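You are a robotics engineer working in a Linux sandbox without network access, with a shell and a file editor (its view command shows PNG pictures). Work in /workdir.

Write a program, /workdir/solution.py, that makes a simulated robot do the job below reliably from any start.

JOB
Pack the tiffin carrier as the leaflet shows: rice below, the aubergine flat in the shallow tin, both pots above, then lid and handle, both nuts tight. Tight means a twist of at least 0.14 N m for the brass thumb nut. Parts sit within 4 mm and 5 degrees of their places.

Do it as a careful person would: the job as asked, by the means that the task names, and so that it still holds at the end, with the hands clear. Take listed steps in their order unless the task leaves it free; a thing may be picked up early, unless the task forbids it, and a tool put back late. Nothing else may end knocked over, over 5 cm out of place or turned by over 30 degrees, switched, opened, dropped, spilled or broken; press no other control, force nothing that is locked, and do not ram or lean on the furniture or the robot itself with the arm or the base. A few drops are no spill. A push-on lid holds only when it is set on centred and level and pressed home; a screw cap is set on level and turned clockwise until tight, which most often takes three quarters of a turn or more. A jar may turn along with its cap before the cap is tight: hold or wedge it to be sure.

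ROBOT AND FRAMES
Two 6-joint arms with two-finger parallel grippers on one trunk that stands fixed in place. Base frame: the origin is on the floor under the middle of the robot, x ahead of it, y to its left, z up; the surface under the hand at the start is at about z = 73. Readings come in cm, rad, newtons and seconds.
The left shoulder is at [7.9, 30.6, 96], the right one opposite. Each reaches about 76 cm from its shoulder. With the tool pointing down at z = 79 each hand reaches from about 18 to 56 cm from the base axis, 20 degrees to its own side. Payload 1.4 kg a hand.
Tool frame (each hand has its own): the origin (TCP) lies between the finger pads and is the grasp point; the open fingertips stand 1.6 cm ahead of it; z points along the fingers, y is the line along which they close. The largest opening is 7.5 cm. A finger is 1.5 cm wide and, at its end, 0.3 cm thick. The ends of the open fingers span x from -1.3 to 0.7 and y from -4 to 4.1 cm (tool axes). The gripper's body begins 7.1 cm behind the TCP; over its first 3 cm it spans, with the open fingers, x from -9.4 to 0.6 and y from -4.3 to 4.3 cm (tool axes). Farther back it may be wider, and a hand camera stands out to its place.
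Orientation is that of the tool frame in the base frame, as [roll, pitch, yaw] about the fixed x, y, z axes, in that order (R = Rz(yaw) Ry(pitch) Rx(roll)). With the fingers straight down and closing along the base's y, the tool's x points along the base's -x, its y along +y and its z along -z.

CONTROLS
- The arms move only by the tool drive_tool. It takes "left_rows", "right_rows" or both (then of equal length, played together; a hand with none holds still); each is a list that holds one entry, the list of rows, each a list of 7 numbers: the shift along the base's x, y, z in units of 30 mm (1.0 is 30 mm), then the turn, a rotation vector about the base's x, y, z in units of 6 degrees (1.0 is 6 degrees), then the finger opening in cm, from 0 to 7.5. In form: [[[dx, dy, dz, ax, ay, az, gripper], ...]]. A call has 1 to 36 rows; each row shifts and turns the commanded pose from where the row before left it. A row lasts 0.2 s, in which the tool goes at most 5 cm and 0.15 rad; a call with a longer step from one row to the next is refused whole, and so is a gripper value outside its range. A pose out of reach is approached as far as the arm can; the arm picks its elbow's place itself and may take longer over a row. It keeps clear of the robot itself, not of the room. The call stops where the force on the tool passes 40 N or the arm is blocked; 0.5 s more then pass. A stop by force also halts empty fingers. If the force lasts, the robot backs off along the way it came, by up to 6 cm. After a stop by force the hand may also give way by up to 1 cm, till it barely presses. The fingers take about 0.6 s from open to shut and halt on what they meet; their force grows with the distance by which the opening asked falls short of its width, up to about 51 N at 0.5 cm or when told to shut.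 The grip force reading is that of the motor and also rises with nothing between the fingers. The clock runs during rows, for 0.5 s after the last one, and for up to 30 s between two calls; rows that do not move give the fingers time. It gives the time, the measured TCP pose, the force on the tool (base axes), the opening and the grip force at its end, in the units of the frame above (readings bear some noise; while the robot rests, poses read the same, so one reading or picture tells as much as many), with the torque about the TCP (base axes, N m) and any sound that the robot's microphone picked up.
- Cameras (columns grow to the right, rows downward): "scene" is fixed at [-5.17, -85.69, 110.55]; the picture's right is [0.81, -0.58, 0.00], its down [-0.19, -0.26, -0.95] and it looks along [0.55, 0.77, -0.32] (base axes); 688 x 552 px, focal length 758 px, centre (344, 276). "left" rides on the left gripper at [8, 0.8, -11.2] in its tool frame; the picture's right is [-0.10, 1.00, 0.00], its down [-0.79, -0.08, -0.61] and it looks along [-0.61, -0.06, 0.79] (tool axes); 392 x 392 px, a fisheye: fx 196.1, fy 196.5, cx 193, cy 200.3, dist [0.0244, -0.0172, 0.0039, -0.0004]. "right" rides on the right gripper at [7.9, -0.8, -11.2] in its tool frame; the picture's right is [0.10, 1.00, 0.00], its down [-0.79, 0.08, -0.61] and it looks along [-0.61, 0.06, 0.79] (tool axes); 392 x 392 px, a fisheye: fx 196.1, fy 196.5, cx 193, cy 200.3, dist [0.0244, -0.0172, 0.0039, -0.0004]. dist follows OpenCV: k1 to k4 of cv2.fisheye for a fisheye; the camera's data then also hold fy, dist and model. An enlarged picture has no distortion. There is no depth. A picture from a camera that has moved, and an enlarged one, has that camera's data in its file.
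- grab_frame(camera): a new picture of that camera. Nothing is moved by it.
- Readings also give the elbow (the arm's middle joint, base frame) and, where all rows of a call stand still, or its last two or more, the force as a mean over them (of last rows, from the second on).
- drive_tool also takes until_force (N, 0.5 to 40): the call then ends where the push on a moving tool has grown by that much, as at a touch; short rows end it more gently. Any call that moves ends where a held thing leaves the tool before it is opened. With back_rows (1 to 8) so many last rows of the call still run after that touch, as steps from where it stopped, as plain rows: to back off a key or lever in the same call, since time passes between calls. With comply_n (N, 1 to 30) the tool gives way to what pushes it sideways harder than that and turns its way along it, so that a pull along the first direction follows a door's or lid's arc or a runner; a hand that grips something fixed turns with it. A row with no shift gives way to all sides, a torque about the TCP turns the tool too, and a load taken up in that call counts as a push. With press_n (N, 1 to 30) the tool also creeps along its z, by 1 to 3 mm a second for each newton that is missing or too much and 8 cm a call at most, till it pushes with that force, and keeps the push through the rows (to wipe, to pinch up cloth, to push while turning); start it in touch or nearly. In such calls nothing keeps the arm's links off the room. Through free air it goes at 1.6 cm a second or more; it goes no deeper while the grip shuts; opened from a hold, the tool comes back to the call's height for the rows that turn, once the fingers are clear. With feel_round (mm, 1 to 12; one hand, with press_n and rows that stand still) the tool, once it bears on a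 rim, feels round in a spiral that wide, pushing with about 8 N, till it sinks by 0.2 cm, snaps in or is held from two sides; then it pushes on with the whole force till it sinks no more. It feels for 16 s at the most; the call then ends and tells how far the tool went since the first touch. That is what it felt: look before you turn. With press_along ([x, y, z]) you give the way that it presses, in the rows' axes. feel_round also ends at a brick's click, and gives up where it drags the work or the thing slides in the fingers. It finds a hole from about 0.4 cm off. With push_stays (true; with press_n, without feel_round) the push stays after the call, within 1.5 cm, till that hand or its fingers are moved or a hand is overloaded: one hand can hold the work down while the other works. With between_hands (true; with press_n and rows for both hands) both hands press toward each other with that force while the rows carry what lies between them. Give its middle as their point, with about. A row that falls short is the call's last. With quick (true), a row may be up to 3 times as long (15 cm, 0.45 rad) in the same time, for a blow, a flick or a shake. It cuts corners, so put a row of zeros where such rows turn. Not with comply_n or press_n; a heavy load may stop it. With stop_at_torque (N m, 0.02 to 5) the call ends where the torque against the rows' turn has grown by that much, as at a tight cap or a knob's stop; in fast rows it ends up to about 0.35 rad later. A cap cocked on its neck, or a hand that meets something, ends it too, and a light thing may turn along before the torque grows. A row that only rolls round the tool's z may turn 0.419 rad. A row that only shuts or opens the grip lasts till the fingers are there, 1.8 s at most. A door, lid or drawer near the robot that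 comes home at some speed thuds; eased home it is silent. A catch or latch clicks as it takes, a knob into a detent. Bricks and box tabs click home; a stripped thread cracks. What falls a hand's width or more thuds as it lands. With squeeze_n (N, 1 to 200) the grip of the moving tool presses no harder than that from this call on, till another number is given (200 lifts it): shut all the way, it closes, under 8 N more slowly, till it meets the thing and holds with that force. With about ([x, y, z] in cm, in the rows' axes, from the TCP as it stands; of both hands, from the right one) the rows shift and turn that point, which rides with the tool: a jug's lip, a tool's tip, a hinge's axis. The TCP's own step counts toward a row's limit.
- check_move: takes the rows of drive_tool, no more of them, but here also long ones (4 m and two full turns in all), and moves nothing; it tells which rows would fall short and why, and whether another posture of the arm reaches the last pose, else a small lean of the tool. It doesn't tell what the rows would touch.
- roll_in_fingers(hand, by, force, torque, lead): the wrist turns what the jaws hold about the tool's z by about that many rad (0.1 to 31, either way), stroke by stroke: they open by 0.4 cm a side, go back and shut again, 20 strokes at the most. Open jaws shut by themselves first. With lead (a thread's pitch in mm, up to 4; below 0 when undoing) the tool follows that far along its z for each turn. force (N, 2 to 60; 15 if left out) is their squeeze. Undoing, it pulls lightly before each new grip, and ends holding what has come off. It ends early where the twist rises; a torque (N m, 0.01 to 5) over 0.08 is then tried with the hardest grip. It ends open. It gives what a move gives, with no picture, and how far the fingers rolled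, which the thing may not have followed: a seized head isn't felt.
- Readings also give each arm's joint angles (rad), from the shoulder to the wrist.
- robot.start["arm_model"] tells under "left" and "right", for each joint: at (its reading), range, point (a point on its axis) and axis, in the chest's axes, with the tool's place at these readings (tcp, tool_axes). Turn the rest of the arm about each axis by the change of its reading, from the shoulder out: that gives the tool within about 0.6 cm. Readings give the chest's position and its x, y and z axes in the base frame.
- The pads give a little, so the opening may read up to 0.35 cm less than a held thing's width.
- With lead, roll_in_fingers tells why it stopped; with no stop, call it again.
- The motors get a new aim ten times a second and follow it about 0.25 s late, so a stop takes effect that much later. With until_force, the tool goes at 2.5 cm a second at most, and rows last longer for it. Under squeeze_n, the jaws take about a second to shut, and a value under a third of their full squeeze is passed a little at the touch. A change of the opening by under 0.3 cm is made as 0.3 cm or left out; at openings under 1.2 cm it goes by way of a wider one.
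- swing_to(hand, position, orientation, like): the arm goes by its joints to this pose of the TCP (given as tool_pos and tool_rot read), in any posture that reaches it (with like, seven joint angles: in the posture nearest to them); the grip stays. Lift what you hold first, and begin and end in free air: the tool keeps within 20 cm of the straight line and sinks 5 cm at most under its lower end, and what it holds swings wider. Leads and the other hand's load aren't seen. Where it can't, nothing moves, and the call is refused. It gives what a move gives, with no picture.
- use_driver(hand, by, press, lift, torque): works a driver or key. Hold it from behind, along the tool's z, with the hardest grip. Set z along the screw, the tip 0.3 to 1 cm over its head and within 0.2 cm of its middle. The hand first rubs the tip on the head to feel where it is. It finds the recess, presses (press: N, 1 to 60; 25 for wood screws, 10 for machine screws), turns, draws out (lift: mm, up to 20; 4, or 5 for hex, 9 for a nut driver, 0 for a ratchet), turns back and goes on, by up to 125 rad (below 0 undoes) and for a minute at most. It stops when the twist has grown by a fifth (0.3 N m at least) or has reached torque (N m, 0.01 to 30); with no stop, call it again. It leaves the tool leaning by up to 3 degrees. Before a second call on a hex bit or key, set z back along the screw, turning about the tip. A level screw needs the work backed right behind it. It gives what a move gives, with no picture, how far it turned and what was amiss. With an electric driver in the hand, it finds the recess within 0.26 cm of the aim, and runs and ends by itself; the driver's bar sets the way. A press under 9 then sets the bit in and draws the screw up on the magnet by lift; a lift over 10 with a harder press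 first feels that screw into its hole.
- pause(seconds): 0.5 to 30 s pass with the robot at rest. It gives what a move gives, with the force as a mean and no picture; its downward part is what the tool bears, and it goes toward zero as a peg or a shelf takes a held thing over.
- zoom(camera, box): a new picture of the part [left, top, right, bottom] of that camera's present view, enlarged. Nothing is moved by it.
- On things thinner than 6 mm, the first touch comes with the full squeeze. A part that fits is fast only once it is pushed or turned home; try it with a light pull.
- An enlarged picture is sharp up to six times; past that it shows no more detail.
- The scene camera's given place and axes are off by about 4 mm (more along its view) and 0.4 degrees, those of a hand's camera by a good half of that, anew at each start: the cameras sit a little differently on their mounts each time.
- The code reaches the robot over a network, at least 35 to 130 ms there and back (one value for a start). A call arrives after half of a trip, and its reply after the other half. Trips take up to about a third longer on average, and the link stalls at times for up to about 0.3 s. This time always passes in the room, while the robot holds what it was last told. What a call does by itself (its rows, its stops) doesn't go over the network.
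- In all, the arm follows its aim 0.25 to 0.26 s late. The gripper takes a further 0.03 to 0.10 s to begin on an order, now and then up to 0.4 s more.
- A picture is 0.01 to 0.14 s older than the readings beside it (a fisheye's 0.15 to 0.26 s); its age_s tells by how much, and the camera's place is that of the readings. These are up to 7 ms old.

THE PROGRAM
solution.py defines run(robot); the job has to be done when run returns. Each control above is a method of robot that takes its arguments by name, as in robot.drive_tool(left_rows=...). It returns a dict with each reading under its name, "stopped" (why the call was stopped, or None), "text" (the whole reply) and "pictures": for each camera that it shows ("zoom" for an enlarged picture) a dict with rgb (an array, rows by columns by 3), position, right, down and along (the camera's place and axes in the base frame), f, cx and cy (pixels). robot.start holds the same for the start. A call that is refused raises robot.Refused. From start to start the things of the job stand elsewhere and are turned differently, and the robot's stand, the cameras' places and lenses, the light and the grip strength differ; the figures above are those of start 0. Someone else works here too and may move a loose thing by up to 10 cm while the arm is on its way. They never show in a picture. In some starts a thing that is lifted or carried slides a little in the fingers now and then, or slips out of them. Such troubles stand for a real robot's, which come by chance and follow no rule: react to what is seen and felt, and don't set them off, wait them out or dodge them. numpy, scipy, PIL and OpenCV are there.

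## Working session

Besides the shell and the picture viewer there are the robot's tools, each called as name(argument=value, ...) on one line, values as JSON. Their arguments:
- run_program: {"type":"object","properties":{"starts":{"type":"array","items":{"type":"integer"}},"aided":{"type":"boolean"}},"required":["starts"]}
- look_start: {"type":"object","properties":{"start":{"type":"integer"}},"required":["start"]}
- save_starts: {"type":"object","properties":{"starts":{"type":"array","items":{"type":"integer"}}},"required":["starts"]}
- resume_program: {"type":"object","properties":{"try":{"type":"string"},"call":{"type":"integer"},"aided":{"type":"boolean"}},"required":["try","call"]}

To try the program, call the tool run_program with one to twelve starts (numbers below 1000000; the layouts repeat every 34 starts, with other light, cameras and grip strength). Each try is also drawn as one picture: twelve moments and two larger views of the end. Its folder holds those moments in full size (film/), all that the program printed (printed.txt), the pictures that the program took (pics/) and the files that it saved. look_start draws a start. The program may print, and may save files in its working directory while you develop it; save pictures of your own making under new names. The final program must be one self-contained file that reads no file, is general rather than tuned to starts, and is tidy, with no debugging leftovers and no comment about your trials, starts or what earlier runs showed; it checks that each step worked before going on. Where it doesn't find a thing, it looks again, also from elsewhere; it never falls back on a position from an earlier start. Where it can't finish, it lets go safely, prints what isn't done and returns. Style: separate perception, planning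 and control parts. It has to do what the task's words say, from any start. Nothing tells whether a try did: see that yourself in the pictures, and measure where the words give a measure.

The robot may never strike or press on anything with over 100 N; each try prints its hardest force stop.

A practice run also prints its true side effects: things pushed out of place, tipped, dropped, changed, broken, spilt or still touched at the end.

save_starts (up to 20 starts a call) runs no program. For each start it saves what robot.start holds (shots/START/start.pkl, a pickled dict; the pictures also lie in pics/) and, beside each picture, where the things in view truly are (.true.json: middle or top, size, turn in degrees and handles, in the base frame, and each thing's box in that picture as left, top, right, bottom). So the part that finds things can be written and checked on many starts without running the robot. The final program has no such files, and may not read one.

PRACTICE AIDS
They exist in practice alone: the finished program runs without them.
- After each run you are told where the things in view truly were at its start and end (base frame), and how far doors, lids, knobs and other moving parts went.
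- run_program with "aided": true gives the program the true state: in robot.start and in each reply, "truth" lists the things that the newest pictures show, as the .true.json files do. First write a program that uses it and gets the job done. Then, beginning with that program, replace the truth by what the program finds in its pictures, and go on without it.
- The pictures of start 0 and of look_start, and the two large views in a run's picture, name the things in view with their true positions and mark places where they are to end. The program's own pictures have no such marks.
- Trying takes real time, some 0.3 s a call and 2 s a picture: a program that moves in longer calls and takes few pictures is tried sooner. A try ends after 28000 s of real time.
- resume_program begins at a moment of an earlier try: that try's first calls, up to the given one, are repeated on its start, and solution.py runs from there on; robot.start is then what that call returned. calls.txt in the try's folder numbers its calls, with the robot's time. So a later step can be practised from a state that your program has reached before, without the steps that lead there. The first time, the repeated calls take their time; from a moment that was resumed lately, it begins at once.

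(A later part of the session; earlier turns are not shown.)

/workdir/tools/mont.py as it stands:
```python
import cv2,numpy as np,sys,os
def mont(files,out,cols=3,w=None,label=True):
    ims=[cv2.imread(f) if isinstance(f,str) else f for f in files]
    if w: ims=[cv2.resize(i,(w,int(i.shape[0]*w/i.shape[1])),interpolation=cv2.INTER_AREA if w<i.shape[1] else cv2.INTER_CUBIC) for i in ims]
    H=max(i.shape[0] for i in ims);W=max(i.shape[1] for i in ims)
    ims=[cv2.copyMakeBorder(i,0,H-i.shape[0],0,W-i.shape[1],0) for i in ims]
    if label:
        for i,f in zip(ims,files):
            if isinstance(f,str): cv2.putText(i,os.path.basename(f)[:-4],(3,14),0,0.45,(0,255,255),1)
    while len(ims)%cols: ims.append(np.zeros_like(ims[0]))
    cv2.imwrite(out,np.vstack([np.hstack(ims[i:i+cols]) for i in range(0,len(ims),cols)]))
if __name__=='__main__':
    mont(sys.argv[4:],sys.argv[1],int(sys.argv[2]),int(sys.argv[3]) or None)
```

```bash
cd /workdir; cat src/30_fit.py src/32_estimate.py
```

```text
# =============================================================================
# Perception: pictures, and fitting a shape's outline to them
# =============================================================================

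FAINT_EDGE, CLEAR_EDGE = 0.014, 0.05  # change of tone per pixel
COLOURED = ('aubergine', 'dal', 'chutney', 'brass')
BOARD_COLOUR = np.array([0.83, 1.0, 0.79])
STEPS = [twist(1e-4 * axis) for axis in np.eye(6)]


def ramp(value, zero, one):
    return np.clip((value - zero) / (one - zero), 0, 1)


def kept(method):
    """Makes a view work out a layer only once."""
    def recall(view, paint):
        if (method, paint) not in view.layers:
            view.layers[method, paint] = method(view, paint)
        return view.layers[method, paint]
    return recall


class View:
    """One picture with its lens. Pixel centres lie at whole numbers."""

    BINS = 8

    def __init__(self, picture, gains=1.0):
        self.rgb = np.ascontiguousarray(picture['rgb'])
        self.size = np.array(self.rgb.shape[1::-1])
        self.focal = np.array([picture['f'], picture.get('fy', picture['f'])])
        self.centre = np.array([picture['cx'], picture['cy']]) - 0.5
        self.lens = np.r_[picture['dist'][::-1], 1] if picture.get('model') == 'fisheye' else None
        axes = np.c_[picture['right'], picture['down'], picture['along']]
        self.reading = pose(picture['position'], rot(rotvec(axes)))
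        self.smooth = cv2.GaussianBlur((self.rgb * gains).astype(np.float32), (0, 0), 0.9)
        self.layers = {}

    def project(self, points):
        """Pixels of points in the camera's frame, and which are in the picture."""
        across = np.hypot(points[..., 0], points[..., 1]) + 1e-9
        if self.lens is None:
            ahead = points[..., 2] > 0.1 * across
            scale = 1 / np.where(ahead, points[..., 2], 1)
        else:
            angle = np.minimum(np.arctan2(across, points[..., 2]), 1.5)
            ahead = angle < 1.03
            scale = angle * np.polyval(self.lens, angle * angle) / across
        pixels = points[..., :2] * scale[..., None] * self.focal + self.centre
        return pixels, ahead & ((pixels > 2) & (pixels < self.size - 3)).all(-1)

    def rays(self, pixels):
        flat = (np.asarray(pixels, float) - self.centre) / self.focal
        if self.lens is None:
            return unit(np.concatenate([flat, np.ones_like(flat[..., :1])], -1))
        angle = radius = np.linalg.norm(flat, axis=-1, keepdims=True)
        for _ in range(4):
            angle = radius / np.polyval(self.lens, angle * angle)
        return np.concatenate([unit(flat) * np.sin(angle), np.cos(angle)], -1)

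    @kept
    def paint(self, name):
        """How much each pixel looks like a material, from 0 to 1."""
        red, green, blue = np.moveaxis(np.log(self.smooth + 4), -1, 0)
        warm, gold = red - green, green - blue
        if name == 'green':
            return ramp(0.5 * gold.clip(max=0.35) - warm, 0.04, 0.2) * ramp(green, 3.0, 3.5)
        if name == 'aubergine':
            return ramp(warm + gold, 1.0, 1.7) * ramp(gold, 0.45, 0.8)
        if name == 'dal':
            return ramp(gold, 0.65, 1.1) * ramp(warm, 0.6, 0.42)
        if name == 'chutney':
            return ramp(warm, 0.45, 0.9) * ramp(gold, 1.0, 0.7)
        if name == 'brass':
            return ramp(gold, 0.6, 0.9)
        grey = ramp(np.hypot(2 * (warm - 0.07), gold - 0.08), 0.4, 0.22)
        if name == 'china':
            return grey * ramp(green, 4.5, 4.9)
        if name == 'empty':
            return grey - self.paint('rice')
        if name == 'rice':
            light = self.smooth[..., 1]
            grain = abs(cv2.GaussianBlur(light, (0, 0), 1.2) - cv2.GaussianBlur(light, (0, 0), 3))
            grain = cv2.medianBlur((20 * grain).clip(0, 255).astype(np.uint8), 21) / np.float32(20)
            return grey * ramp(green, 4.3, 4.7) * ramp(grain, 0.5, 1.0)
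        return grey

    @kept
    def tones(self, paint):
        """Layers whose changes mark edges. As logarithms, they keep their contrast in shade."""
        return blend(np.log(self.smooth + 12), paint, paint and self.paint(paint))

    def profiles(self, paint, lines):
        """The tones along lines of pixels, each against the mean of its line."""
        colours = sample(self.smooth, lines) + 12
        return blend(colours / colours.mean(1, keepdims=True), paint,
                     paint and sample(self.paint(paint), lines))

    @kept
    def edge_distances(self, paint):
        """For each direction, how far every pixel is from an edge that faces that way."""
        strength, facing = gradients(self.tones(paint))
        edges = cv2.Canny((1e4 * strength * np.cos(facing)).astype(np.int16),
                          (1e4 * strength * np.sin(facing)).astype(np.int16),
                          1e4 * FAINT_EDGE, 2e4 * FAINT_EDGE, L2gradient=True) > 0
        layers = [edges & (np.cos(2 * (facing - k * np.pi / self.BINS)) > 0.75)
                  for k in range(self.BINS)]
        return np.array([cv2.distanceTransform((~layer).astype(np.uint8), cv2.DIST_L2, 3)
                         for layer in layers]).clip(0, 999).astype(np.float16)


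def blend(colours, name, paint):
    """The layers in which the edges of a thing of some paint show best."""
    red, green, blue = np.moveaxis(colours, -1, 0)
    light = (red + green + blue) / 3
    if name is None:
        return np.dstack([light, 2 * (red - green), green - blue])
    return np.dstack([0.7 * light * (name in COLOURED), 1.5 * paint])


def gradients(layers):
    """Strength and direction of the change in a picture of several layers."""
    dx = cv2.Sobel(layers, cv2.CV_32F, 1, 0, scale=1 / 8)
    dy = cv2.Sobel(layers, cv2.CV_32F, 0, 1, scale=1 / 8)
    cosine, sine = (dx * dx - dy * dy).sum(-1), (2 * dx * dy).sum(-1)
    return np.hypot(cosine, sine) ** 0.5, np.arctan2(sine, cosine) / 2


def sample(layers, pixels):
    pixels = pixels.astype(np.float32)
    return cv2.remap(layers, pixels[..., 0], pixels[..., 1], cv2.INTER_LINEAR,
                     borderMode=cv2.BORDER_REPLICATE)


class Trace:
    """The part of a shape's outline and face that a picture shows."""

    def __init__(self, view, shape, placed, screens):
        self.view, self.placed, self.paint = view, placed, shape.paint
        self.layer = shape.paint if shape.paint in (*COLOURED, 'green') else None
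        eye = inverse(placed)[:3, 3]
        points, tangents, curves = shape.outline(eye)
        points = np.vstack([points, shape.face])
        pixels, seen = view.project(carry(placed, points))
        facing = ~shape.hides(eye, points, -0.03)
        seen &= facing
        for screen, frame, margin in screens:
            local = inverse(frame) @ placed
            seen[seen] = ~screen.hides(carry(local, eye), carry(local, points[seen]), margin)
        self.share, self.face = seen.sum() / max(facing.sum(), 1), shape.face[seen[len(curves):]]
        seen = np.flatnonzero(seen[:len(curves)])
        self.points, self.pixels, self.curves = points[seen], pixels[seen], curves[seen]
        self.along = unit(self.shift(self.points + 0.01 * tangents[seen]))
        self.normals = np.c_[-self.along[:, 1], self.along[:, 0]]
        # Pixels moved per unit of the shape's own twist.
        self.motion = np.stack([self.shift(carry(step, self.points)) / 1e-4 for step in STEPS], -1)

    def shift(self, points):
        return self.view.project(carry(self.placed, points))[0] - self.pixels

    def cells(self, points, twists):
        moved = points + twists[:, None, :3] + np.cross(twists[:, None, 3:], points)
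        pixels, shown = self.view.project(carry(self.placed, moved))
        pixels = np.where(shown[..., None], pixels + 0.5, 0).astype(int)
        return pixels[..., 1], pixels[..., 0], shown

    def nearness(self, twists, tolerance, stride=1):
        """For each twist, the share of the outline that comes near an edge."""
        rows, columns, shown = self.cells(self.points[::stride], twists)
        facing = np.arctan2(self.normals[::stride, 1], self.normals[::stride, 0])
        bins = np.round(facing / np.pi * View.BINS).astype(int) % View.BINS
        away = self.view.edge_distances(self.layer)[bins, rows, columns].astype(float)
        return np.where(shown, 1 / (1 + (away / tolerance) ** 3), 0.25).mean(1)

    def painted(self, twists):
        """For each twist, the share of the face that shows its paint."""
        if not len(self.face):
            return np.ones(len(twists))
        rows, columns, shown = self.cells(self.face, twists)
        return np.where(shown, self.view.paint(self.paint)[rows, columns], 0.5).mean(1)

    def offsets(self, span):
        """Pixels from each outline point to its edge, and how clear that edge is."""
        steps = np.arange(-span - 1, span + 1.1, 0.5)
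        line = self.pixels[:, None] + steps[:, None] * self.normals[:, None]
        lines = np.hstack([line + side * self.along[:, None] for side in (-0.7, 0.7)])
        one, other = np.hsplit(self.view.profiles(self.layer, lines), 2)
        tones = (one + other) / 2
        change = np.linalg.norm(tones[:, 2:] - tones[:, :-2], axis=-1)
        before, peak, after = change[:, :-2], change[:, 1:-1], change[:, 2:]
        slant = np.linalg.norm(one - other, axis=-1)[:, 2:-2] / 1.4
        place = steps[2:-2] + 0.25 * (after - before) / np.maximum(2 * peak - before - after, 1e-9)
        found = (peak >= before) & (peak > after) & (peak > FAINT_EDGE) & (slant < 0.7 * peak)
        merit = found * np.minimum(peak, 3 * CLEAR_EDGE) ** 0.5 * np.exp(-(steps[2:-2] / span) ** 2)
        best = np.arange(len(merit)), merit.argmax(1)
        return (np.where(found[best], place[best], 0),
                found[best] * np.minimum(peak[best] / CLEAR_EDGE, 1) ** 0.5)


class Fit:
    """A shape's pose in the frame of a camera, from one picture.

    `guess` and `spread` are the expected pose and the covariance of its twist.
    `screens` lists (shape, pose, margin) of what may stand in the way.
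    """

    def __init__(self, view, shape, guess, spread, screens=()):
        self.view, self.shape, self.screens = view, shape, screens
        self.guess, self.spread = guess, spread + 1e-9 * np.eye(6)
        self.stiffness = np.linalg.inv(self.spread)
        self.pose = guess
        self.quality = self.painted = self.share = self.surprise = 0
        self.information, self.pull = np.zeros((6, 6)), np.zeros(6)
        if self.search():
            self.refine()

    @property
    def merit(self):
        return self.quality + 0.5 * self.painted - 0.003 * self.surprise

    @property
    def good(self):
        """Enough to confirm a thing where it was expected."""
        return (self.quality > 0.42 and self.surprise < 60
                and (self.painted > 0.5 or self.shape.paint not in COLOURED))

    @property
    def convincing(self):
        """Enough to name a thing that was not expected."""
        return self.good and self.painted > 0.6 and self.merit > 0.98

    def trace(self):
        trace = Trace(self.view, self.shape, self.pose, self.screens)
        return trace if len(trace.points) > 8 else None

    def search(self):
        """Sifts random poses from coarse to fine; tells whether the shape is in view."""
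        random = np.random.default_rng(0)
        root = np.linalg.cholesky(self.spread)
        elite, tolerance = np.zeros((1, 6)), np.inf
        for stage in range(7):
            trace = self.trace()
            if not trace:
                return False
            motion = trace.motion.reshape(-1, 6) @ root
            sizes, directions = np.linalg.eigh(2 * motion.T @ motion / len(motion))
            sizes = np.sqrt(sizes.clip(1e-9))
            if sizes[-1] < 1:
                break
            width = np.minimum(1.2 if stage == 0 else 0.7, tolerance / sizes)
            tolerance = max(1.5, min(tolerance / 1.7, sizes[-1] / 4))
            count = 900 if stage == 0 and sizes[-1] > 6 else 250
            twists = np.vstack([elite, elite[random.integers(len(elite), size=count)]
                                + (random.normal(size=(count, 6)) * width) @ (root @ directions).T])
            strain = twists + untwist(inverse(self.guess) @ self.pose)
            score = (trace.nearness(twists, tolerance, 1 + len(trace.points) // 130)
                     + 0.5 * trace.painted(twists) - 0.003 * ((strain @ self.stiffness) * strain).sum(1))
            poses = [self.pose @ twist(twists[k]) for k in np.argsort(-score)[:10]]
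            self.pose = poses[0]
            elite = np.array([untwist(inverse(self.pose) @ other) for other in poses])
            if tolerance == 1.5 and stage:
                break
        return True

    def refine(self):
        """Robust least squares on the distances from the outline to the edges."""
        for span in (5, 3.5, 2.5, 2.5):
            trace = self.trace()
            if not trace:
                return
            slope = np.einsum('ni,nij->nj', trace.normals, trace.motion)
            offset, trust = trace.offsets(span)
            member = (trace.curves == np.unique(trace.curves)[:, None]).astype(float)
            strain = untwist(inverse(self.guess) @ self.pose)
            noise = np.hypot(0.7, self.shape.roughness * np.linalg.norm(slope[:, :3], axis=1))
            rows = np.c_[slope, offset] / noise[:, None]
            step = np.zeros(6)
            for _ in range(4):
                miss = rows[:, 6] - rows[:, :6] @ step
                weight = trust / (1 + (miss * 2.5 / span) ** 2)
                # Blur and chamfers shift a whole curve, so each curve may have a bias.
                sums = member @ (rows * weight[:, None])
                normal = rows.T @ (rows * weight[:, None]) - sums.T @ (sums / (member @ weight + 3)[:, None])
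                step = np.linalg.solve(normal[:6, :6] + self.stiffness,
                                       normal[:6, 6] - self.stiffness @ strain)
            self.pose = self.pose @ twist(step)
        self.quality = np.mean(trust * np.exp(-0.5 * (miss / 1.2) ** 2))
        self.painted, self.share = trace.painted(step[None])[0], trace.share
        self.surprise = (strain + step) @ self.stiffness @ (strain + step)
        self.information, self.pull = normal[:6, :6], normal[:6, 6] - normal[:6, :6] @ step


# =============================================================================
# Perception: one Kalman filter for the arms' errors and the things' places
# =============================================================================

class Hand:
    """Where a hand truly is: its reading, put right by errors of the shoulder and joints.

    A joint's error has a fixed offset, a sag under the arm's weight, a part
    that drifts with the posture and some play.
    """

    DRIFT = np.array([0.1, 0.12, 0.15, 0.25, 0.25, 0.25]) * DEG
    SIZES = np.r_[1.0, 0.5, 0.5, np.repeat([0.6, 2.2, 2.2, 1.2, 1.2], 3) * DEG, DRIFT, DRIFT / 2]

    def __init__(self, side, linkage, slot):
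        self.side, self.linkage, self.slot = side, linkage, slot
        self.errors = np.zeros(len(self.SIZES))
        self.reading = self.pose = self.sensitivity = self.opening = None

    @property
    def shape(self):
        return hand_shape(round(self.opening, 2))

    def corrected(self, reading):
        """The true pose for a reading, and how it moves with each error."""
        _, axes, points = self.linkage.solve(reading)
        lever = (axes * np.cross(carry(reading, (-4, 0, -12)) - points, -EZ)).sum(1) / 30
        mix = np.hstack([np.eye(6), np.diag(lever), np.eye(6), np.eye(6)])
        shoulder = pose(self.linkage.base)
        result = shoulder @ twist(self.errors[:6]) @ inverse(shoulder)
        for axis, point, error in zip(axes, points, mix @ self.errors[6:]):
            turn = rot(axis * error)
            result = result @ pose(point - turn @ point, turn)
        return result @ reading, np.c_[adjoint(shoulder), np.c_[np.cross(points, axes), axes].T @ mix]

    def refresh(self):
        self.pose, self.sensitivity = self.corrected(self.reading)

    def reading_for(self, wanted):
        reading = wanted
        for _ in range(3):
            reading = reading @ inverse(self.corrected(reading)[0]) @ wanted
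        return reading


class Body:
    """A thing or a camera; `local` is its pose in the frame of what carries it."""

    def __init__(self, name, shape, slot):
        self.name, self.shape, self.slot = name, shape, slot
        self.local, self.parent, self.known = np.eye(4), None, False

    @property
    def pose(self):
        return self.local if self.parent is None else self.parent.pose @ self.local

    @property
    def centre(self):
        return carry(self.pose, self.shape.middle)


class Estimate:
    """All that is believed about hands, cameras and things, with its covariance."""

    def __init__(self):
        self.hands, self.bodies = [], []
        self.covariance = np.zeros((0, 0))
        self.board, self.platter = self.add('board', BOARD), self.add('platter', PLATTER)

    @property
    def things(self):
        return [body for body in self.bodies if body.shape and body.known]

    def extend(self, spread):
        old = len(self.covariance)
        self.covariance = np.pad(self.covariance, (0, len(spread)))
        self.covariance[old:, old:] = spread
        return slice(old, old + len(spread))

    def add_hand(self, side, linkage):
        self.hands.append(Hand(side, linkage, self.extend(np.diag(Hand.SIZES ** 2))))
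        return self.hands[-1]

    def add(self, name, shape=None):
        self.bodies.append(Body(name, shape, self.extend(np.zeros((6, 6)))))
        return self.bodies[-1]

    def sensitivity(self, item):
        """How an item's pose in the base frame moves with each unknown."""
        result = np.zeros((6, len(self.covariance)))
        while isinstance(item, Body):
            result[:, item.slot] = adjoint(item.pose)
            item = item.parent
        if item is not None:
            result[:, item.slot] = item.sensitivity
        return result

    def relation(self, item, other):
        return adjoint(inverse(item.pose)) @ (self.sensitivity(item) - self.sensitivity(other))

    def spread(self, item, other=None):
        """The covariance of an item's pose as seen from another."""
        relation = self.relation(item, other)
        return relation @ self.covariance @ relation.T

    def hand_moved(self, hand, reading, jolt=0.0):
        """Takes a new reading; what was known of drift and play fades with the way gone."""
        if hand.reading is not None:
            way = abs(hand.linkage.solve(reading)[0] - hand.linkage.solve(hand.reading)[0])
            way = way + 0.5 * way.max() + jolt
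            keep = np.r_[np.ones(18), np.exp(-way / 1.5), np.exp(-way / 0.02)]
            hand.errors *= keep
            self.covariance[hand.slot] *= keep[:, None]
            self.covariance[:, hand.slot] *= keep
            self.covariance[hand.slot, hand.slot] += np.diag((1 - keep ** 2) * Hand.SIZES ** 2)
        hand.reading = reading
        hand.refresh()

    def loosen(self, body, spread):
        """A body may have moved by about this much."""
        self.covariance[body.slot, body.slot] += spread

    def put(self, body, local, spread, parent=None):
        """Forgets where a body was."""
        body.local, body.parent, body.known = local, parent, True
        self.covariance[body.slot] = self.covariance[:, body.slot] = 0
        self.loosen(body, spread)

    def hand_over(self, body, parent):
        """A body is carried by another parent from now on."""
        change = np.eye(len(self.covariance))
        change[body.slot] = self.relation(body, parent)
        self.covariance = change @ self.covariance @ change.T
        body.local, body.parent = inverse(parent.pose) @ body.pose if parent else body.pose, parent

    def correct(self, step):
        for hand in self.hands:
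            hand.errors += step[hand.slot]
            hand.refresh()
        for body in self.bodies:
            body.local = body.local @ twist(step[body.slot])

    def absorb(self, camera, item, fit):
        """Takes in a fit of a thing or a hand to a camera's picture."""
        sizes, directions = np.linalg.eigh(fit.information)
        sizes, directions = np.sqrt(sizes[sizes > 1e-3]), directions[:, sizes > 1e-3].T
        root = sizes[:, None] * directions
        noise = np.eye(len(root)) + root @ spread_of(0.015, 0.015, 0.05, 0.05) @ root.T
        rows = root @ self.relation(item, camera)
        shared = self.covariance @ rows.T
        gain = shared @ np.linalg.inv(rows @ shared + noise)
        total = np.zeros(len(gain))
        for _ in range(2):
            offset = untwist(inverse(item.pose) @ camera.pose @ fit.pose)
            step = gain @ (root @ offset + directions @ fit.pull / sizes + rows @ total) - total
            self.correct(step)
            total += step
        self.covariance -= gain @ shared.T
        self.covariance = (self.covariance + self.covariance.T) / 2

    def floor(self, points):
        """The height of the table, board or platter under some points."""
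        heights = np.full(len(points), TABLE_Z)
        for body in (self.board, self.platter):
            if body.known:
                local = carry(inverse(body.pose), points) * (1, 1, 0) + body.shape.middle
                heights[body.shape.distance(local) < 0] = body.pose[2, 3] + body.shape.height
        return heights

    def screens(self, camera, shape, place, item=None):
        """What may hide parts of a shape at some place from a camera."""
        into = inverse(camera.pose)
        target = carry(into @ place, shape.middle)
        found = []
        for other in self.hands + self.things:
            frame = into @ other.pose
            middle = carry(frame, other.shape.middle)
            nearest = target * np.clip(middle @ target / (target @ target), 0, 1)
            if other not in (item, self.board) and \
                    np.linalg.norm(middle - nearest) < other.shape.extent + shape.extent:
                found.append((other.shape, frame, 0.1 if isinstance(other, Hand) else -0.03))
        return found
```

```bash
cd /workdir; cat src/34_eye.py src/40_kinematics.py tools/lib.py tools/mock.py
```

```text
# =============================================================================
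# Perception: finding and following the things with a hand's camera
# =============================================================================

CELL = 0.3  # cm per cell of a view from above


def from_above(view, camera, layers, xs, ys, height):
    """A picture's layers laid on a level plane, and which cells the picture shows."""
    grid = np.dstack([*np.meshgrid(xs, ys), np.full((len(ys), len(xs)), height)])
    pixels, shown = view.project(carry(inverse(camera), grid))
    return sample(layers, pixels), shown


def gathered(layer, points, weights):
    """For each cell, the weighted mean of a layer at some points around it."""
    cells = np.round(points[:, :2] / CELL).astype(int)
    half = abs(cells).max()
    kernel = np.zeros((2 * half + 1, 2 * half + 1), np.float32)
    np.add.at(kernel, (half + cells[:, 1], half + cells[:, 0]), weights / len(points))
    return cv2.filter2D(layer, -1, kernel, borderType=cv2.BORDER_CONSTANT)


def sightings(view, camera, shape, floor, xs, ys):
    """Places where a picture seems to show a shape upright, as (score, pose)."""
    level = shape.face[0, 2]
    layers = np.dstack([view.paint(shape.paint), view.tones(None)])
    layers, shown = from_above(view, camera, layers, xs, ys, floor + level)
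    strength, facing = gradients(np.ascontiguousarray(layers[..., 1:]))
    strength = shown * ramp(strength, FAINT_EDGE, 2 * CLEAR_EDGE)
    cosine, sine, paint = strength * np.cos(2 * facing), strength * np.sin(2 * facing), shown * layers[..., 0]
    points, tangents, _ = shape.outline(1000 * EZ)
    keep = abs(points[:, 2] - level) < 0.5
    across = np.arctan2(tangents[keep, 0], -tangents[keep, 1])
    yaws = np.arange(0, np.pi, 5 * DEG) if shape.symmetry else [0.0]
    scores = []
    for yaw in yaws:
        turn = rot(EZ * yaw).T
        scores.append(gathered(cosine, points[keep] @ turn, np.cos(2 * (across + yaw)))
                      + gathered(sine, points[keep] @ turn, np.sin(2 * (across + yaw)))
                      + (0.5 if shape.paint in COLOURED else 0.2) * gathered(paint, shape.face @ turn, 1.0))
    best, found = np.max(scores, axis=0), []
    for _ in range(6):
        row, column = np.unravel_index(best.argmax(), best.shape)
        if best[row, column] > 0.42:
            yaw = yaws[np.argmax([score[row, column] for score in scores])]
            found.append((best[row, column], upright(xs[column], ys[row], floor, yaw)))
        cv2.circle(best, (int(column), int(row)), int(max(shape.radius, 2.2) / CELL), 0, -1)
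    return found


class Eye:
    """The camera of one hand. All that it sees goes into the estimate."""

    def __init__(self, robot, estimate, hand):
        self.robot, self.estimate, self.hand = robot, estimate, hand
        self.gains = np.ones(3)
        self.view = View(robot.start['pictures'][hand.side])
        self.mount = inverse(hand.reading) @ self.view.reading
        self.camera = estimate.add('camera')
        estimate.put(self.camera, self.mount, spread_of(0.2, 0.2, 0.3, 0.3), hand)

    def develop(self, picture):
        view = View(picture, self.gains)
        self.estimate.hand_moved(self.hand, view.reading @ inverse(self.mount))
        return view

    def snap(self):
        side = self.hand.side
        self.view = self.develop(self.robot.grab_frame(camera=side)['pictures'][side])
        return self.view

    def close_up(self, centre, radius):
        """An enlarged picture of the ball about a point."""
        towards = carry(inverse(self.camera.pose), centre)
        rim = unit(carry(pose(towards, tipping(towards)), ring(radius, 0, 16)))
        wanted = rim[:, :2] / rim[:, 2:].clip(0.5)
        low, high = wanted.min(0), wanted.max(0)
        pixel, half = self.view.project(np.r_[(low + high) / 2, 1])[0], 30.0
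        # The enlarged picture is flat, and spans the corners of the box that is asked for.
        for _ in range(12):
            corners = self.view.rays(pixel + half * np.array(list(itertools.product(ENDS, ENDS))))
            corners = corners[:, :2] / corners[:, 2:].clip(0.2)
            scale = half / np.ptp(corners, axis=0).max()
            pixel = pixel + scale * (low + high - corners.min(0) - corners.max(0)) / 2
            half = max(33.0, (half + scale * (high - low).max()) / 2)
        half = min(half, self.view.size.min() / 2)
        pixel = pixel.clip(half, self.view.size - half)
        area = np.r_[pixel - half, pixel + half].round().astype(int).tolist()
        return self.develop(self.robot.zoom(camera=self.hand.side, box=area)['pictures']['zoom'])

    def fit(self, view, shape, place, spread, item=None):
        return Fit(view, shape, inverse(self.camera.pose) @ place, spread,
                   self.estimate.screens(self.camera, shape, place, item))

    def track(self, view, item):
        """Fits a thing or the hand where it is expected, and takes in a good fit."""
        fit = self.fit(view, item.shape, item.pose, self.estimate.spread(item, self.camera), item)
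        if fit.good:
            self.estimate.absorb(self.camera, item, fit)
        return fit

    def find_board(self):
        """Places the board on the green of the last picture."""
        xs, ys = np.arange(0.0, 100), np.arange(-80.0, 80)
        green, shown = from_above(self.view, self.camera.pose, self.view.paint('green'), xs, ys, BOARD_Z)
        cover = cv2.boxFilter(shown * (green - 0.3), -1, (2 * BOARD_HALF).astype(int).tolist())
        row, column = np.unravel_index(cover.argmax(), cover.shape)
        board = self.estimate.board
        self.estimate.put(board, upright(xs[column], ys[row], TABLE_Z), spread_of(2.5, 0.02, 0.02, 3))
        board.known = self.track(self.view, board).good

    def calibrate(self):
        """Learns the camera's colour cast from the board and its mount from the fingers."""
        green = self.view.smooth[self.view.paint('green') > 0.5]
        if len(green) > 2000:
            self.gains *= BOARD_COLOUR / np.median(green / green[:, 1:2], axis=0)
        self.track(self.view, self.hand)

    def recognise(self, view, shape, place, floor=None):
        """The best fit of a shape near a sighting, standing flat or leaning, and its spread."""
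        face = carry(place, shape.face[0] * EZ)
        ray = face - self.camera.pose[:3, 3]
        ray /= ray[2]
        tries, sure = [], False
        for height in [floor] if floor else np.unique(self.estimate.floor(face + disc(2.5, 0))):
            flat = pose(place[:3, 3] + ray * (height - place[2, 3]), place[:3, :3])
            under = self.estimate.floor(carry(flat, ring(0.4 * shape.radius, 0, 8)))
            if floor or under.max() == height:
                sure |= floor is not None or under.min() == height > TABLE_Z
                tries.append((self.fit(view, shape, flat, shape.spread(0.4, 0.15, 0.7, 3)), 0.05))
        if shape.paint in COLOURED and not (sure and max(fit.quality for fit, _ in tries) > 0.6):
            axes = [EZ, *ring(0.5, 0.87, 6), *(ring(1, 0, 8) if shape is NUT else ())]
            for turn in map(tipping, axes):
                leaning = pose(face - turn @ shape.middle * (1 if shape is NUT else 2), turn)
                spread = shape.spread(0.35, 0.35, 11, 0)
                spread[:3, :3] += 0.6 * np.outer(ray @ turn, ray @ turn)
                tries.append((self.fit(view, shape, leaning, spread), 0.0))
        return max(tries, key=lambda pair: pair[0].merit + pair[1], default=(None, 0))

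    def discover(self, bodies, floor=None):
        """Searches the last picture for those of some bodies whose places are not known."""
        estimate, camera = self.estimate, self.camera.pose
        xs, ys = (np.arange(middle - half - 14, middle + half + 14, CELL)
                  for middle, half in zip(estimate.board.pose[:2, 3], BOARD_HALF))
        ys = ys[abs(ys - camera[1, 3]) < 45]
        leads = [(score, shape, place) for shape in dict.fromkeys(body.shape for body in bodies)
                 for score, place in sightings(self.view, camera, shape, floor or BOARD_Z, xs, ys)]
        leads.sort(key=lambda lead: -lead[0] - 0.03 * lead[1].radius)

        def apart(shape, place, other, other_place):
            one, two = (carry(p, s.face[0] * EZ) - camera[:3, 3] for s, p in ((shape, place), (other, other_place)))
            return np.linalg.norm(np.cross(one, unit(two)))

        examined = []
        for _, shape, place in leads:
            taken = examined + [(b.shape, b.pose) for b in bodies if b.known and b.shape is not PLATTER]
            if all(body.known for body in bodies if body.shape is shape) or shape is not PLATTER and any(
                    apart(shape, place, *other) < abs(other[0].face[:, 1]).max() for other in taken):
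                continue
            rough = self.fit(self.view, shape, place, shape.spread(0.4, 0.6, 2, 3))
            if rough.share < 0.7 or rough.merit < (0.6 if shape.paint in COLOURED else 0.7):
                continue
            close = self.close_up(carry(place, shape.middle), shape.extent + 1.5)
            rivals = [self.recognise(close, rival, other_place, floor) for _, rival, other_place in leads
                      if apart(shape, place, rival, other_place) < 1.5 and rival.radius > 0.7 * shape.radius]
            fit, flat = max(rivals, key=lambda pair: pair[0].merit if pair[0] else 0)
            body = next((b for b in bodies if fit and b.shape is fit.shape and not b.known), None)
            if body and fit.convincing:
                examined.append((shape, place))
                spread = fit.shape.spread(1, 0.02, 0.05, 5) if flat else fit.spread
                estimate.put(body, self.camera.pose @ (fit.guess if flat else fit.pose), spread)
                estimate.absorb(self.camera, body, fit)


# =============================================================================
# Planning: reach
# =============================================================================

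DOWN = np.diag([-1.0, 1.0, -1.0])
SIDES = {'left': 1, 'right': -1}
JOINTS = [0, 1, 3, 4, 5, 6]


def hand_pose(position, yaw=0.0, lean=0.0):
    """Fingers down; yaw turns the hand, lean tips the fingers away from the camera."""
    return pose(position, rot(EZ * yaw) @ DOWN @ rot(-EY * lean))


class Linkage:
    """The joints of one arm, solved in closed form from the tool's pose."""

    def __init__(self, model, chest):
        points = np.array(model['point'])[JOINTS] + chest
        axes = np.array(model['axis'])[JOINTS]
        tool = pose(np.add(model['tcp'], chest), np.array(model['tool_axes']).T)
        wrist = points[5] + axes[5] * ((points[4] - points[5]) @ axes[5])
        self.base = np.r_[points[0, :2], points[1, 2]]
        self.links = np.linalg.norm(np.diff([self.base, *points[1:4], wrist], axis=0), axis=1)
        self.wrist = carry(inverse(tool), wrist)
        angles, own_axes, _ = self.solve(tool)
        sign = np.sign((own_axes * axes).sum(1))[:, None]
        travel = np.array(model['range'])[JOINTS] - np.array(model['at'])[JOINTS, None]
        self.limits = np.sort(angles[:, None] + sign * travel)
        self.limits[2, 0] = max(self.limits[2, 0], 0.25)  # keeps the elbow bent

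    def solve(self, tool):
        """Angle, axis and a point of each joint, for one pose or many."""
        offset, upper, fore, last = self.links
        x, z = tool[..., :3, 0], tool[..., :3, 2]
        wrist = tool[..., :3, 3] + tool[..., :3, :3] @ self.wrist
        out = unit((wrist - self.base) * [1, 1, 0])
        pitch = np.cross(EZ, out)
        link = unit(z - pitch * (z * pitch).sum(-1, keepdims=True))
        swivel = np.cross(pitch, link)
        shoulder, knuckle = self.base + offset * out, wrist - last * link
        ahead, up = ((knuckle - shoulder) * out).sum(-1), (knuckle - shoulder)[..., 2]
        cosine = (ahead ** 2 + up ** 2 - upper ** 2 - fore ** 2) / (2 * upper * fore)
        bend = np.arccos(np.clip(cosine, -1, 1))
        lift = np.arctan2(ahead, up) - np.arctan2(fore * np.sin(bend), upper + fore * np.cos(bend))
        slope = np.arctan2((link * out).sum(-1), link[..., 2]) % (2 * np.pi)
        elbow = shoulder + upper * (out * np.sin(lift)[..., None] + EZ * np.cos(lift)[..., None])
        angles = [np.arctan2(out[..., 1], out[..., 0]), lift, bend, slope - lift - bend,
                  np.arctan2((np.cross(link, z) * swivel).sum(-1), (link * z).sum(-1)),
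                  np.arctan2((np.cross(swivel, x) * z).sum(-1), (swivel * x).sum(-1))]
        return (np.stack(angles, -1),
                np.stack([EZ + 0 * z, pitch, pitch, pitch, swivel, z], -2),
                np.stack([self.base + 0 * z, shoulder, elbow, knuckle, wrist, wrist], -2))

    def room(self, tool):
        """The least angle that any joint has left; below zero the pose is out of reach."""
        angles = self.solve(tool)[0]
        return np.minimum(angles - self.limits[:, 0], self.limits[:, 1] - angles).min(-1)


import sys,os,glob,pickle,json,time
os.environ['OMP_NUM_THREADS']='1';os.environ['OPENBLAS_NUM_THREADS']='1'
sys.path.insert(0,'/workdir/tools')
from mont import mont
P={}
for _f in sorted(glob.glob('/workdir/src/[0-8]*.py')): exec(compile(open(_f).read(),_f,'exec'))
np.set_printoptions(suppress=True,linewidth=200,precision=2)
SH={'frame':FRAME,'rice':RICE_TIN,'shallow':SHALLOW_TIN,'deep':DEEP_TIN,'round':ROUND,'dal':DAL_POT,'chutney':CHUTNEY_POT,'lid':LID,'bar':BAR,'nut':NUT,'platter':PLATTER,'board':BOARD}
def shape_of(name):
    for k,v in SH.items():
        if k in name.split(): return v
def true_pose(t):
    s=shape_of(t['name']);c=t['centre']
    return upright(c[0],c[1],(c[2]-s.height/2) if t['tilt'] else t['foot_top_z'][0],(t['yaw']+(90 if s in(BOARD,PLATTER) else 0))*DEG)
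def draw(fit,k=1,im=None):
    v=fit.view
    if im is None:im=cv2.resize((255*(v.rgb[...,::-1]/255)**.7).astype('u1'),None,fx=k,fy=k,interpolation=cv2.INTER_CUBIC)
    tr=fit.trace()
    if tr:
        d,w=tr.offsets(2.5)
        for u,a,b in zip(tr.pixels,d,w):
            cv2.circle(im,tuple((((u+.5)*k-.5)*16).round().astype(int).tolist()),14,(255,255,0) if b>0 and abs(a)<1.5 else (255,0,255),-1,cv2.LINE_AA,4)
    return im
def read_pose(r,s): return pose(r[s+'_tool_pos'],Rotation.from_euler('xyz',r[s+'_tool_rot']).as_matrix())
def load(f):
    p=json.load(open(f.replace('.png','.json')));p['rgb']=cv2.imread(f)[...,::-1].copy();return p
def ortho(v,cam,o,ex,ey,w,h,s):
    u=np.arange(w[0],w[1],1/s);vv=np.arange(h[1],h[0],-1/s);U,V=np.meshgrid(u,vv)
    X=np.array(o)+U[...,None]*ex+V[...,None]*ey;q=v.project(carry(inverse(cam),X))[0].astype('f')
    return cv2.remap(v.rgb[...,::-1].copy(),q[...,0],q[...,1],cv2.INTER_CUBIC)
def grid(im,w,h,s,g=.5):
    im=(255*(im/255)**g).astype('u1');o=im.copy()
    for u in range(int(np.ceil(w[0])),int(w[1])+1):x=int(round((u-w[0])*s));cv2.line(o,(x,0),(x,9999),(255,255,0));cv2.putText(im,str(u),(x+2,12),0,.4,(0,0,255))
    for u in range(int(np.ceil(h[0])),int(h[1])+1):y=int(round((h[1]-u)*s));cv2.line(o,(0,y),(9999,y),(255,255,0));cv2.putText(im,str(u),(2,y-2),0,.4,(0,0,255))
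    return cv2.addWeighted(im,.7,o,.3,0)
import pickle,json,sys,os,numpy as np
sys.path.insert(0,'/workdir');sys.path.insert(0,'/workdir/tools')
import solution as S
from summ import things
from scipy.spatial.transform import Rotation as Ro
class Mock:
    def __init__(s,n):
        s.start=pickle.load(open(f'shots/{n}/start.pkl','rb'));s.start['truth']=things(n);s.r=dict(s.start);s.n=0;s.p=0;s.room=9
        s.K={k:S.Linkage(s.start['arm_model'][k],s.start['chest position']) for k in S.SIDES}
    def drive_tool(s,**k):
        for side in('left','right'):
            if side+'_rows' in k:
                T=S.pose(s.r[side+'_tool_pos'],Ro.from_euler('xyz',s.r[side+'_tool_rot']).as_matrix());rows=k[side+'_rows'][0];s.n+=len(rows)
                for r in rows:T[:3,3]+=np.array(r[:3])*3;T[:3,:3]=Ro.from_rotvec(np.radians(r[3:6])*6).as_matrix()@T[:3,:3];s.room=min(s.room,s.K[side].room(T))
                s.r=dict(s.r);s.r[side+'_tool_pos']=T[:3,3];s.r[side+'_tool_rot']=Ro.from_matrix(T[:3,:3]).as_euler('xyz')
        return s.r
    def grab_frame(s,camera,box=0):s.p+=1;return {'pictures':{camera:s.start['pictures'][camera]}}
    zoom=grab_frame
os.chdir('/tmp')
for n in map(int,sys.argv[1:]):
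    m=Mock(n);S.run(m);print(n,'ok',m.n*0.2,m.p,m.room)
print(m.K['left'].limits.round(2).tolist(),m.K['right'].links,m.K['right'].wrist,S.hand_pose((0,0,0),0,.3)[:3,2])
```

```bash
cd /workdir; cat tools/t3.py tools/t6.py tools/summ.py; python3 tools/summ.py 0 1; cat shots/0/pics/000_scene.true.json | head -c 1500; ls shots/0 shots/0/pics
```

```text
# EKF replay on the 007 logs: survey (fisheye only), then tracking of the close looks
from lib import *
class Rb: pass
_r=Eye.recognise
def rec(self,view,shape,place,floor=None):
    f,fl=_r(self,view,shape,place,floor)
    if f and os.environ.get('V'):print(f"<{[k for k in SH if SH[k] is shape][0]} {place[0,3]:.0f},{place[1,3]:.0f} q{f.quality:.2f} p{f.painted:.2f} s{f.surprise:.0f} t{tilt_of(self.camera.pose@f.pose)/DEG:.0f}>",end='')
    return f,fl
Eye.recognise=rec
if len(sys.argv)>1: Hand.SIZES=np.repeat(list(map(float,sys.argv[1].split(','))),6)*DEG
for n in(8,14,17,20):
    st,tr,log=pickle.load(open(f'runs/007_start{n}/log.pkl','rb'));rb=Rb();rb.start=st
    E=Estimate();eyes={}
    for s in SIDES:
        h=E.add_hand(s,Linkage(st['arm_model'][s],st['chest position']));h.opening=7.5;E.hand_moved(h,read_pose(st,s));eyes[s]=Eye(rb,E,h)
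    B=[E.platter]+[E.add(k,SH[k]) for k in 'frame rice shallow deep lid bar round round round dal chutney nut nut'.split()]
    for s,e in eyes.items(): e.calibrate()
    t0=time.time();nz=0;S=[]
    for s,t,r,p in sorted(log,key=lambda l:l[1]!='survey'):
        e=eyes[s];e.hand.opening=r[s+'_grip_width']
        if t in('shut','open'):continue
        v=e.develop(p)
        if t=='survey':
            e.view=v
            def cu(c,r):
                global nz;nz+=1;return v
            e.close_up=cu
            if not E.board.known:e.find_board()
            for b in E.things:
                f=e.track(v,b)
                if b is E.board:print(f'B q{f.quality:.2f} s{f.surprise:.0f}',end='; ')
            e.calibrate();e.discover(B)
        else:
            if nz:
                print('\nzooms',nz,'t',round(time.time()-t0));nz=0
                for b in B:
                    if not b.known:print(b.name,'MISSING',end='; ');continue
                    T=min([x for x in tr if shape_of(x['name']) is b.shape],key=lambda x:np.linalg.norm(x['centre']-b.centre));d=b.centre-T['centre']
                    print(f"{b.name} {d[0]:.1f},{d[1]:.1f},{d[2]:.1f}"+(f" t{tilt_of(b.pose)/DEG:.0f}/{T['tilt']}" if T['tilt'] or tilt_of(b.pose)>.03 else ''),end='; ')
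                print()
            for b in E.things:
                g=b.pose;c=e.camera.pose;f=e.track(v,b)
                if f.share>.5:
                    S.append(f.surprise)
                    if not f.good and b.shape is shape_of(t):print(f'[{t.split()[-1]}]{b.name} q{f.quality:.2f} s{f.surprise:.0f}',end='; ')
    print('\nsurprise',np.percentile(S,[50,75,90]),len(S))
# board-only tracking against the true camera poses
from lib import *
class Rb: pass
D=pickle.load(open('/tmp/camsa.pkl','rb'));ims=[]
for n in(8,20,0,4):
    if n in(8,20): st,tr,log=pickle.load(open(f'runs/007_start{n}/log.pkl','rb'));log=[(s,r,p) for s,t,r,p in log if p.get('model')=='fisheye']
    else: st,log=pickle.load(open(f'runs/006_start{n}/log.pkl','rb'))
    rb=Rb();rb.start=st;E=Estimate();eyes={};cnt={}
    for s in SIDES:
        h=E.add_hand(s,Linkage(st['arm_model'][s],st['chest position']));h.opening=7.5;E.hand_moved(h,read_pose(st,s));eyes[s]=Eye(rb,E,h)
    for e in eyes.values():e.calibrate()
    for (s,r,p),T in zip(log,D[n][1]):
        cnt[s]=cnt.get(s,0)+1
        if cnt[s]>6:continue
        e=eyes[s];e.hand.opening=r[s+'_grip_width'];e.view=v=e.develop(p)
        if not E.board.known:e.find_board()
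        f=e.track(v,E.board);e.calibrate();d=untwist(e.camera.pose@inverse(T[3]))[3:]/DEG
        print(n,s[0],f'q{f.quality:.2f} s{f.surprise:.0f}',(e.camera.pose-T[3])[:3,3].round(1),d.round(1),end=' | ' if cnt[s]%3 else '\n')
        if cnt[s]==1:ims+=[draw(f),draw(f,1,cv2.cvtColor((v.paint('green')*160).astype('u1'),8))]
mont(ims[:8],'pics/m.jpg',4)
import json,glob,pickle,sys
def things(s):
    T={}
    for c in ['scene','left','right']:
        for t in json.load(open(f'shots/{s}/pics/000_{c}.true.json'))['things']:
            T[(t['name'],tuple(t['centre']))]=t
    return list(T.values())
if __name__=='__main__':
    for s in map(int,sys.argv[1:]):
        st=pickle.load(open(f'shots/{s}/start.pkl','rb'))
        print('---',s,st['left_tool_pos'],st['right_tool_pos'],st['pictures']['scene']['position'],st['pictures']['scene']['f'])
        print('; '.join(f"{t['name'].split()[-2][:5] if t['name'].split()[-1] in ('tin','pot') else t['name'].split()[-1]} {t['centre'][0]},{t['centre'][1]},{t['centre'][2]} y{t.get('yaw')}"+(f" TILT{t['tilt']}" if t.get('tilt') else '') for t in sorted(things(s),key=lambda t:t['name'])))
--- 0 [29.94, 39.06, 96.1] [31.48, -23.89, 96.35] [ -5.17 -85.69 110.55] 758.3
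nut 24.7,-23.7,75.0 y75.0; nut 25.4,-35.5,75.0 y18.0; chutn 36.7,-47.8,75.4 y-48.0 TILT18; dal 50.5,-45.2,75.9 y-111.0; deep 51.8,-27.0,76.6 y-90.0; round 37.3,30.4,75.6 y106.0; round 23.9,7.7,75.0 y-149.0; round 45.9,27.2,75.6 y110.0; board 41.3,-7.0,73.6 y-90.0; bar 24.6,-8.5,76.7 y87.0; platter 37.8,27.2,74.5 y-90.0; towel 57.1,42.8,75.5 yNone; rice 51.8,13.5,76.6 y-90.0; shall 34.8,11.5,75.7 y-90.0; frame 46.3,-7.0,82.8 y-90.0; lid 35.2,-33.3,75.5 y0.0
--- 1 [25.22, 46.72, 96.14] [26.58, -45.43, 99.38] [ 12.79 126.99 115.55] 758.3
nut 36.8,-24.8,75.0 y-16.0; nut 54.4,-24.6,75.0 y-178.0; chutn 47.9,-25.4,75.9 y-164.0; dal 65.0,-34.8,74.7 y7.0; deep 61.8,-12.0,76.6 y-90.0; cloth 7.9,-77.9,91.1 yNone; round 34.8,45.5,75.5 y-146.0 TILT10; round 47.5,44.8,75.6 y-90.0; round 55.9,42.2,75.6 y110.0; bar 38.2,6.0,76.7 y-123.0; platter 47.8,42.2,74.5 y-90.0; rice 61.8,28.5,76.6 y-90.0; shall 37.3,25.5,75.7 y46.0; frame 56.3,8.0,82.8 y-90.0; lid 44.3,-9.5,75.5 y-90.0
{"time_s": 0.0, "things": [{"name": "tiffin frame", "centre": [46.3, -7.0, 82.8], "size": [17.2, 13.2, 17.2], "yaw": -90.0, "tilt": 0, "foot_top_z": [74.2, 91.4], "box": [260, 174, 360, 335]}, {"name": "rice tin", "centre": [51.8, 13.5, 76.6], "size": [16.7, 12.5, 4.8], "yaw": -90.0, "tilt": 0, "foot_top_z": [74.2, 79.0], "box": [226, 227, 307, 279]}, {"name": "shallow tin", "centre": [34.8, 11.5, 75.7], "size": [16.7, 12.5, 3.0], "yaw": -90.0, "tilt": 0, "foot_top_z": [74.2, 77.2], "box": [124, 258, 216, 306]}, {"name": "deep tin", "centre": [51.8, -27.0, 76.6], "size": [16.7, 12.5, 4.8], "yaw": -90.0, "tilt": 0, "foot_top_z": [74.2, 79.0], "box": [391, 297, 503, 377]}, {"name": "golden aubergine round", "centre": [37.3, 30.4, 75.6], "size": [4.9, 4.9, 1.7], "yaw": 106.0, "tilt": 0, "foot_top_z": [74.8, 76.5], "box":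 [121, 239, 153, 257]}, {"name": "golden aubergine round", "centre": [23.9, 7.7, 75.0], "size": [4.9, 4.9, 1.7], "yaw": -149.0, "tilt": 0, "foot_top_z": [74.2, 75.9], "box": [105, 297, 125, 314]}, {"name": "golden aubergine round", "centre": [45.9, 27.2, 75.6], "size": [4.9, 4.9, 1.7], "yaw": 110.0, "tilt": 0, "foot_top_z": [74.8, 76.5], "box": [179, 235, 209, 253]}, {"name": "dal pot", "centre": [50.5, -45.2, 75.9], "size": [5.6, 5.6, 3.4], "yaw": -111.0, "tilt": 0, "foot_top_z": [74.2, 77.6], "box": [534, 376, 598, 435]}, {"name": "chutney pot", "centre": [36.7, -47.8, 75.4], "size": [5.6, 5.6, 3.4], "yaw": -48.0, "tilt": 18, "foot_top_z": [72.6, 78.2], "box": shots/0:
pics
start.pkl

shots/0/pics:
000_left.json
000_left.png
000_left.true.json
000_right.json
000_right.png
000_right.true.json
000_scene.json
000_scene.png
000_scene.true.json
```

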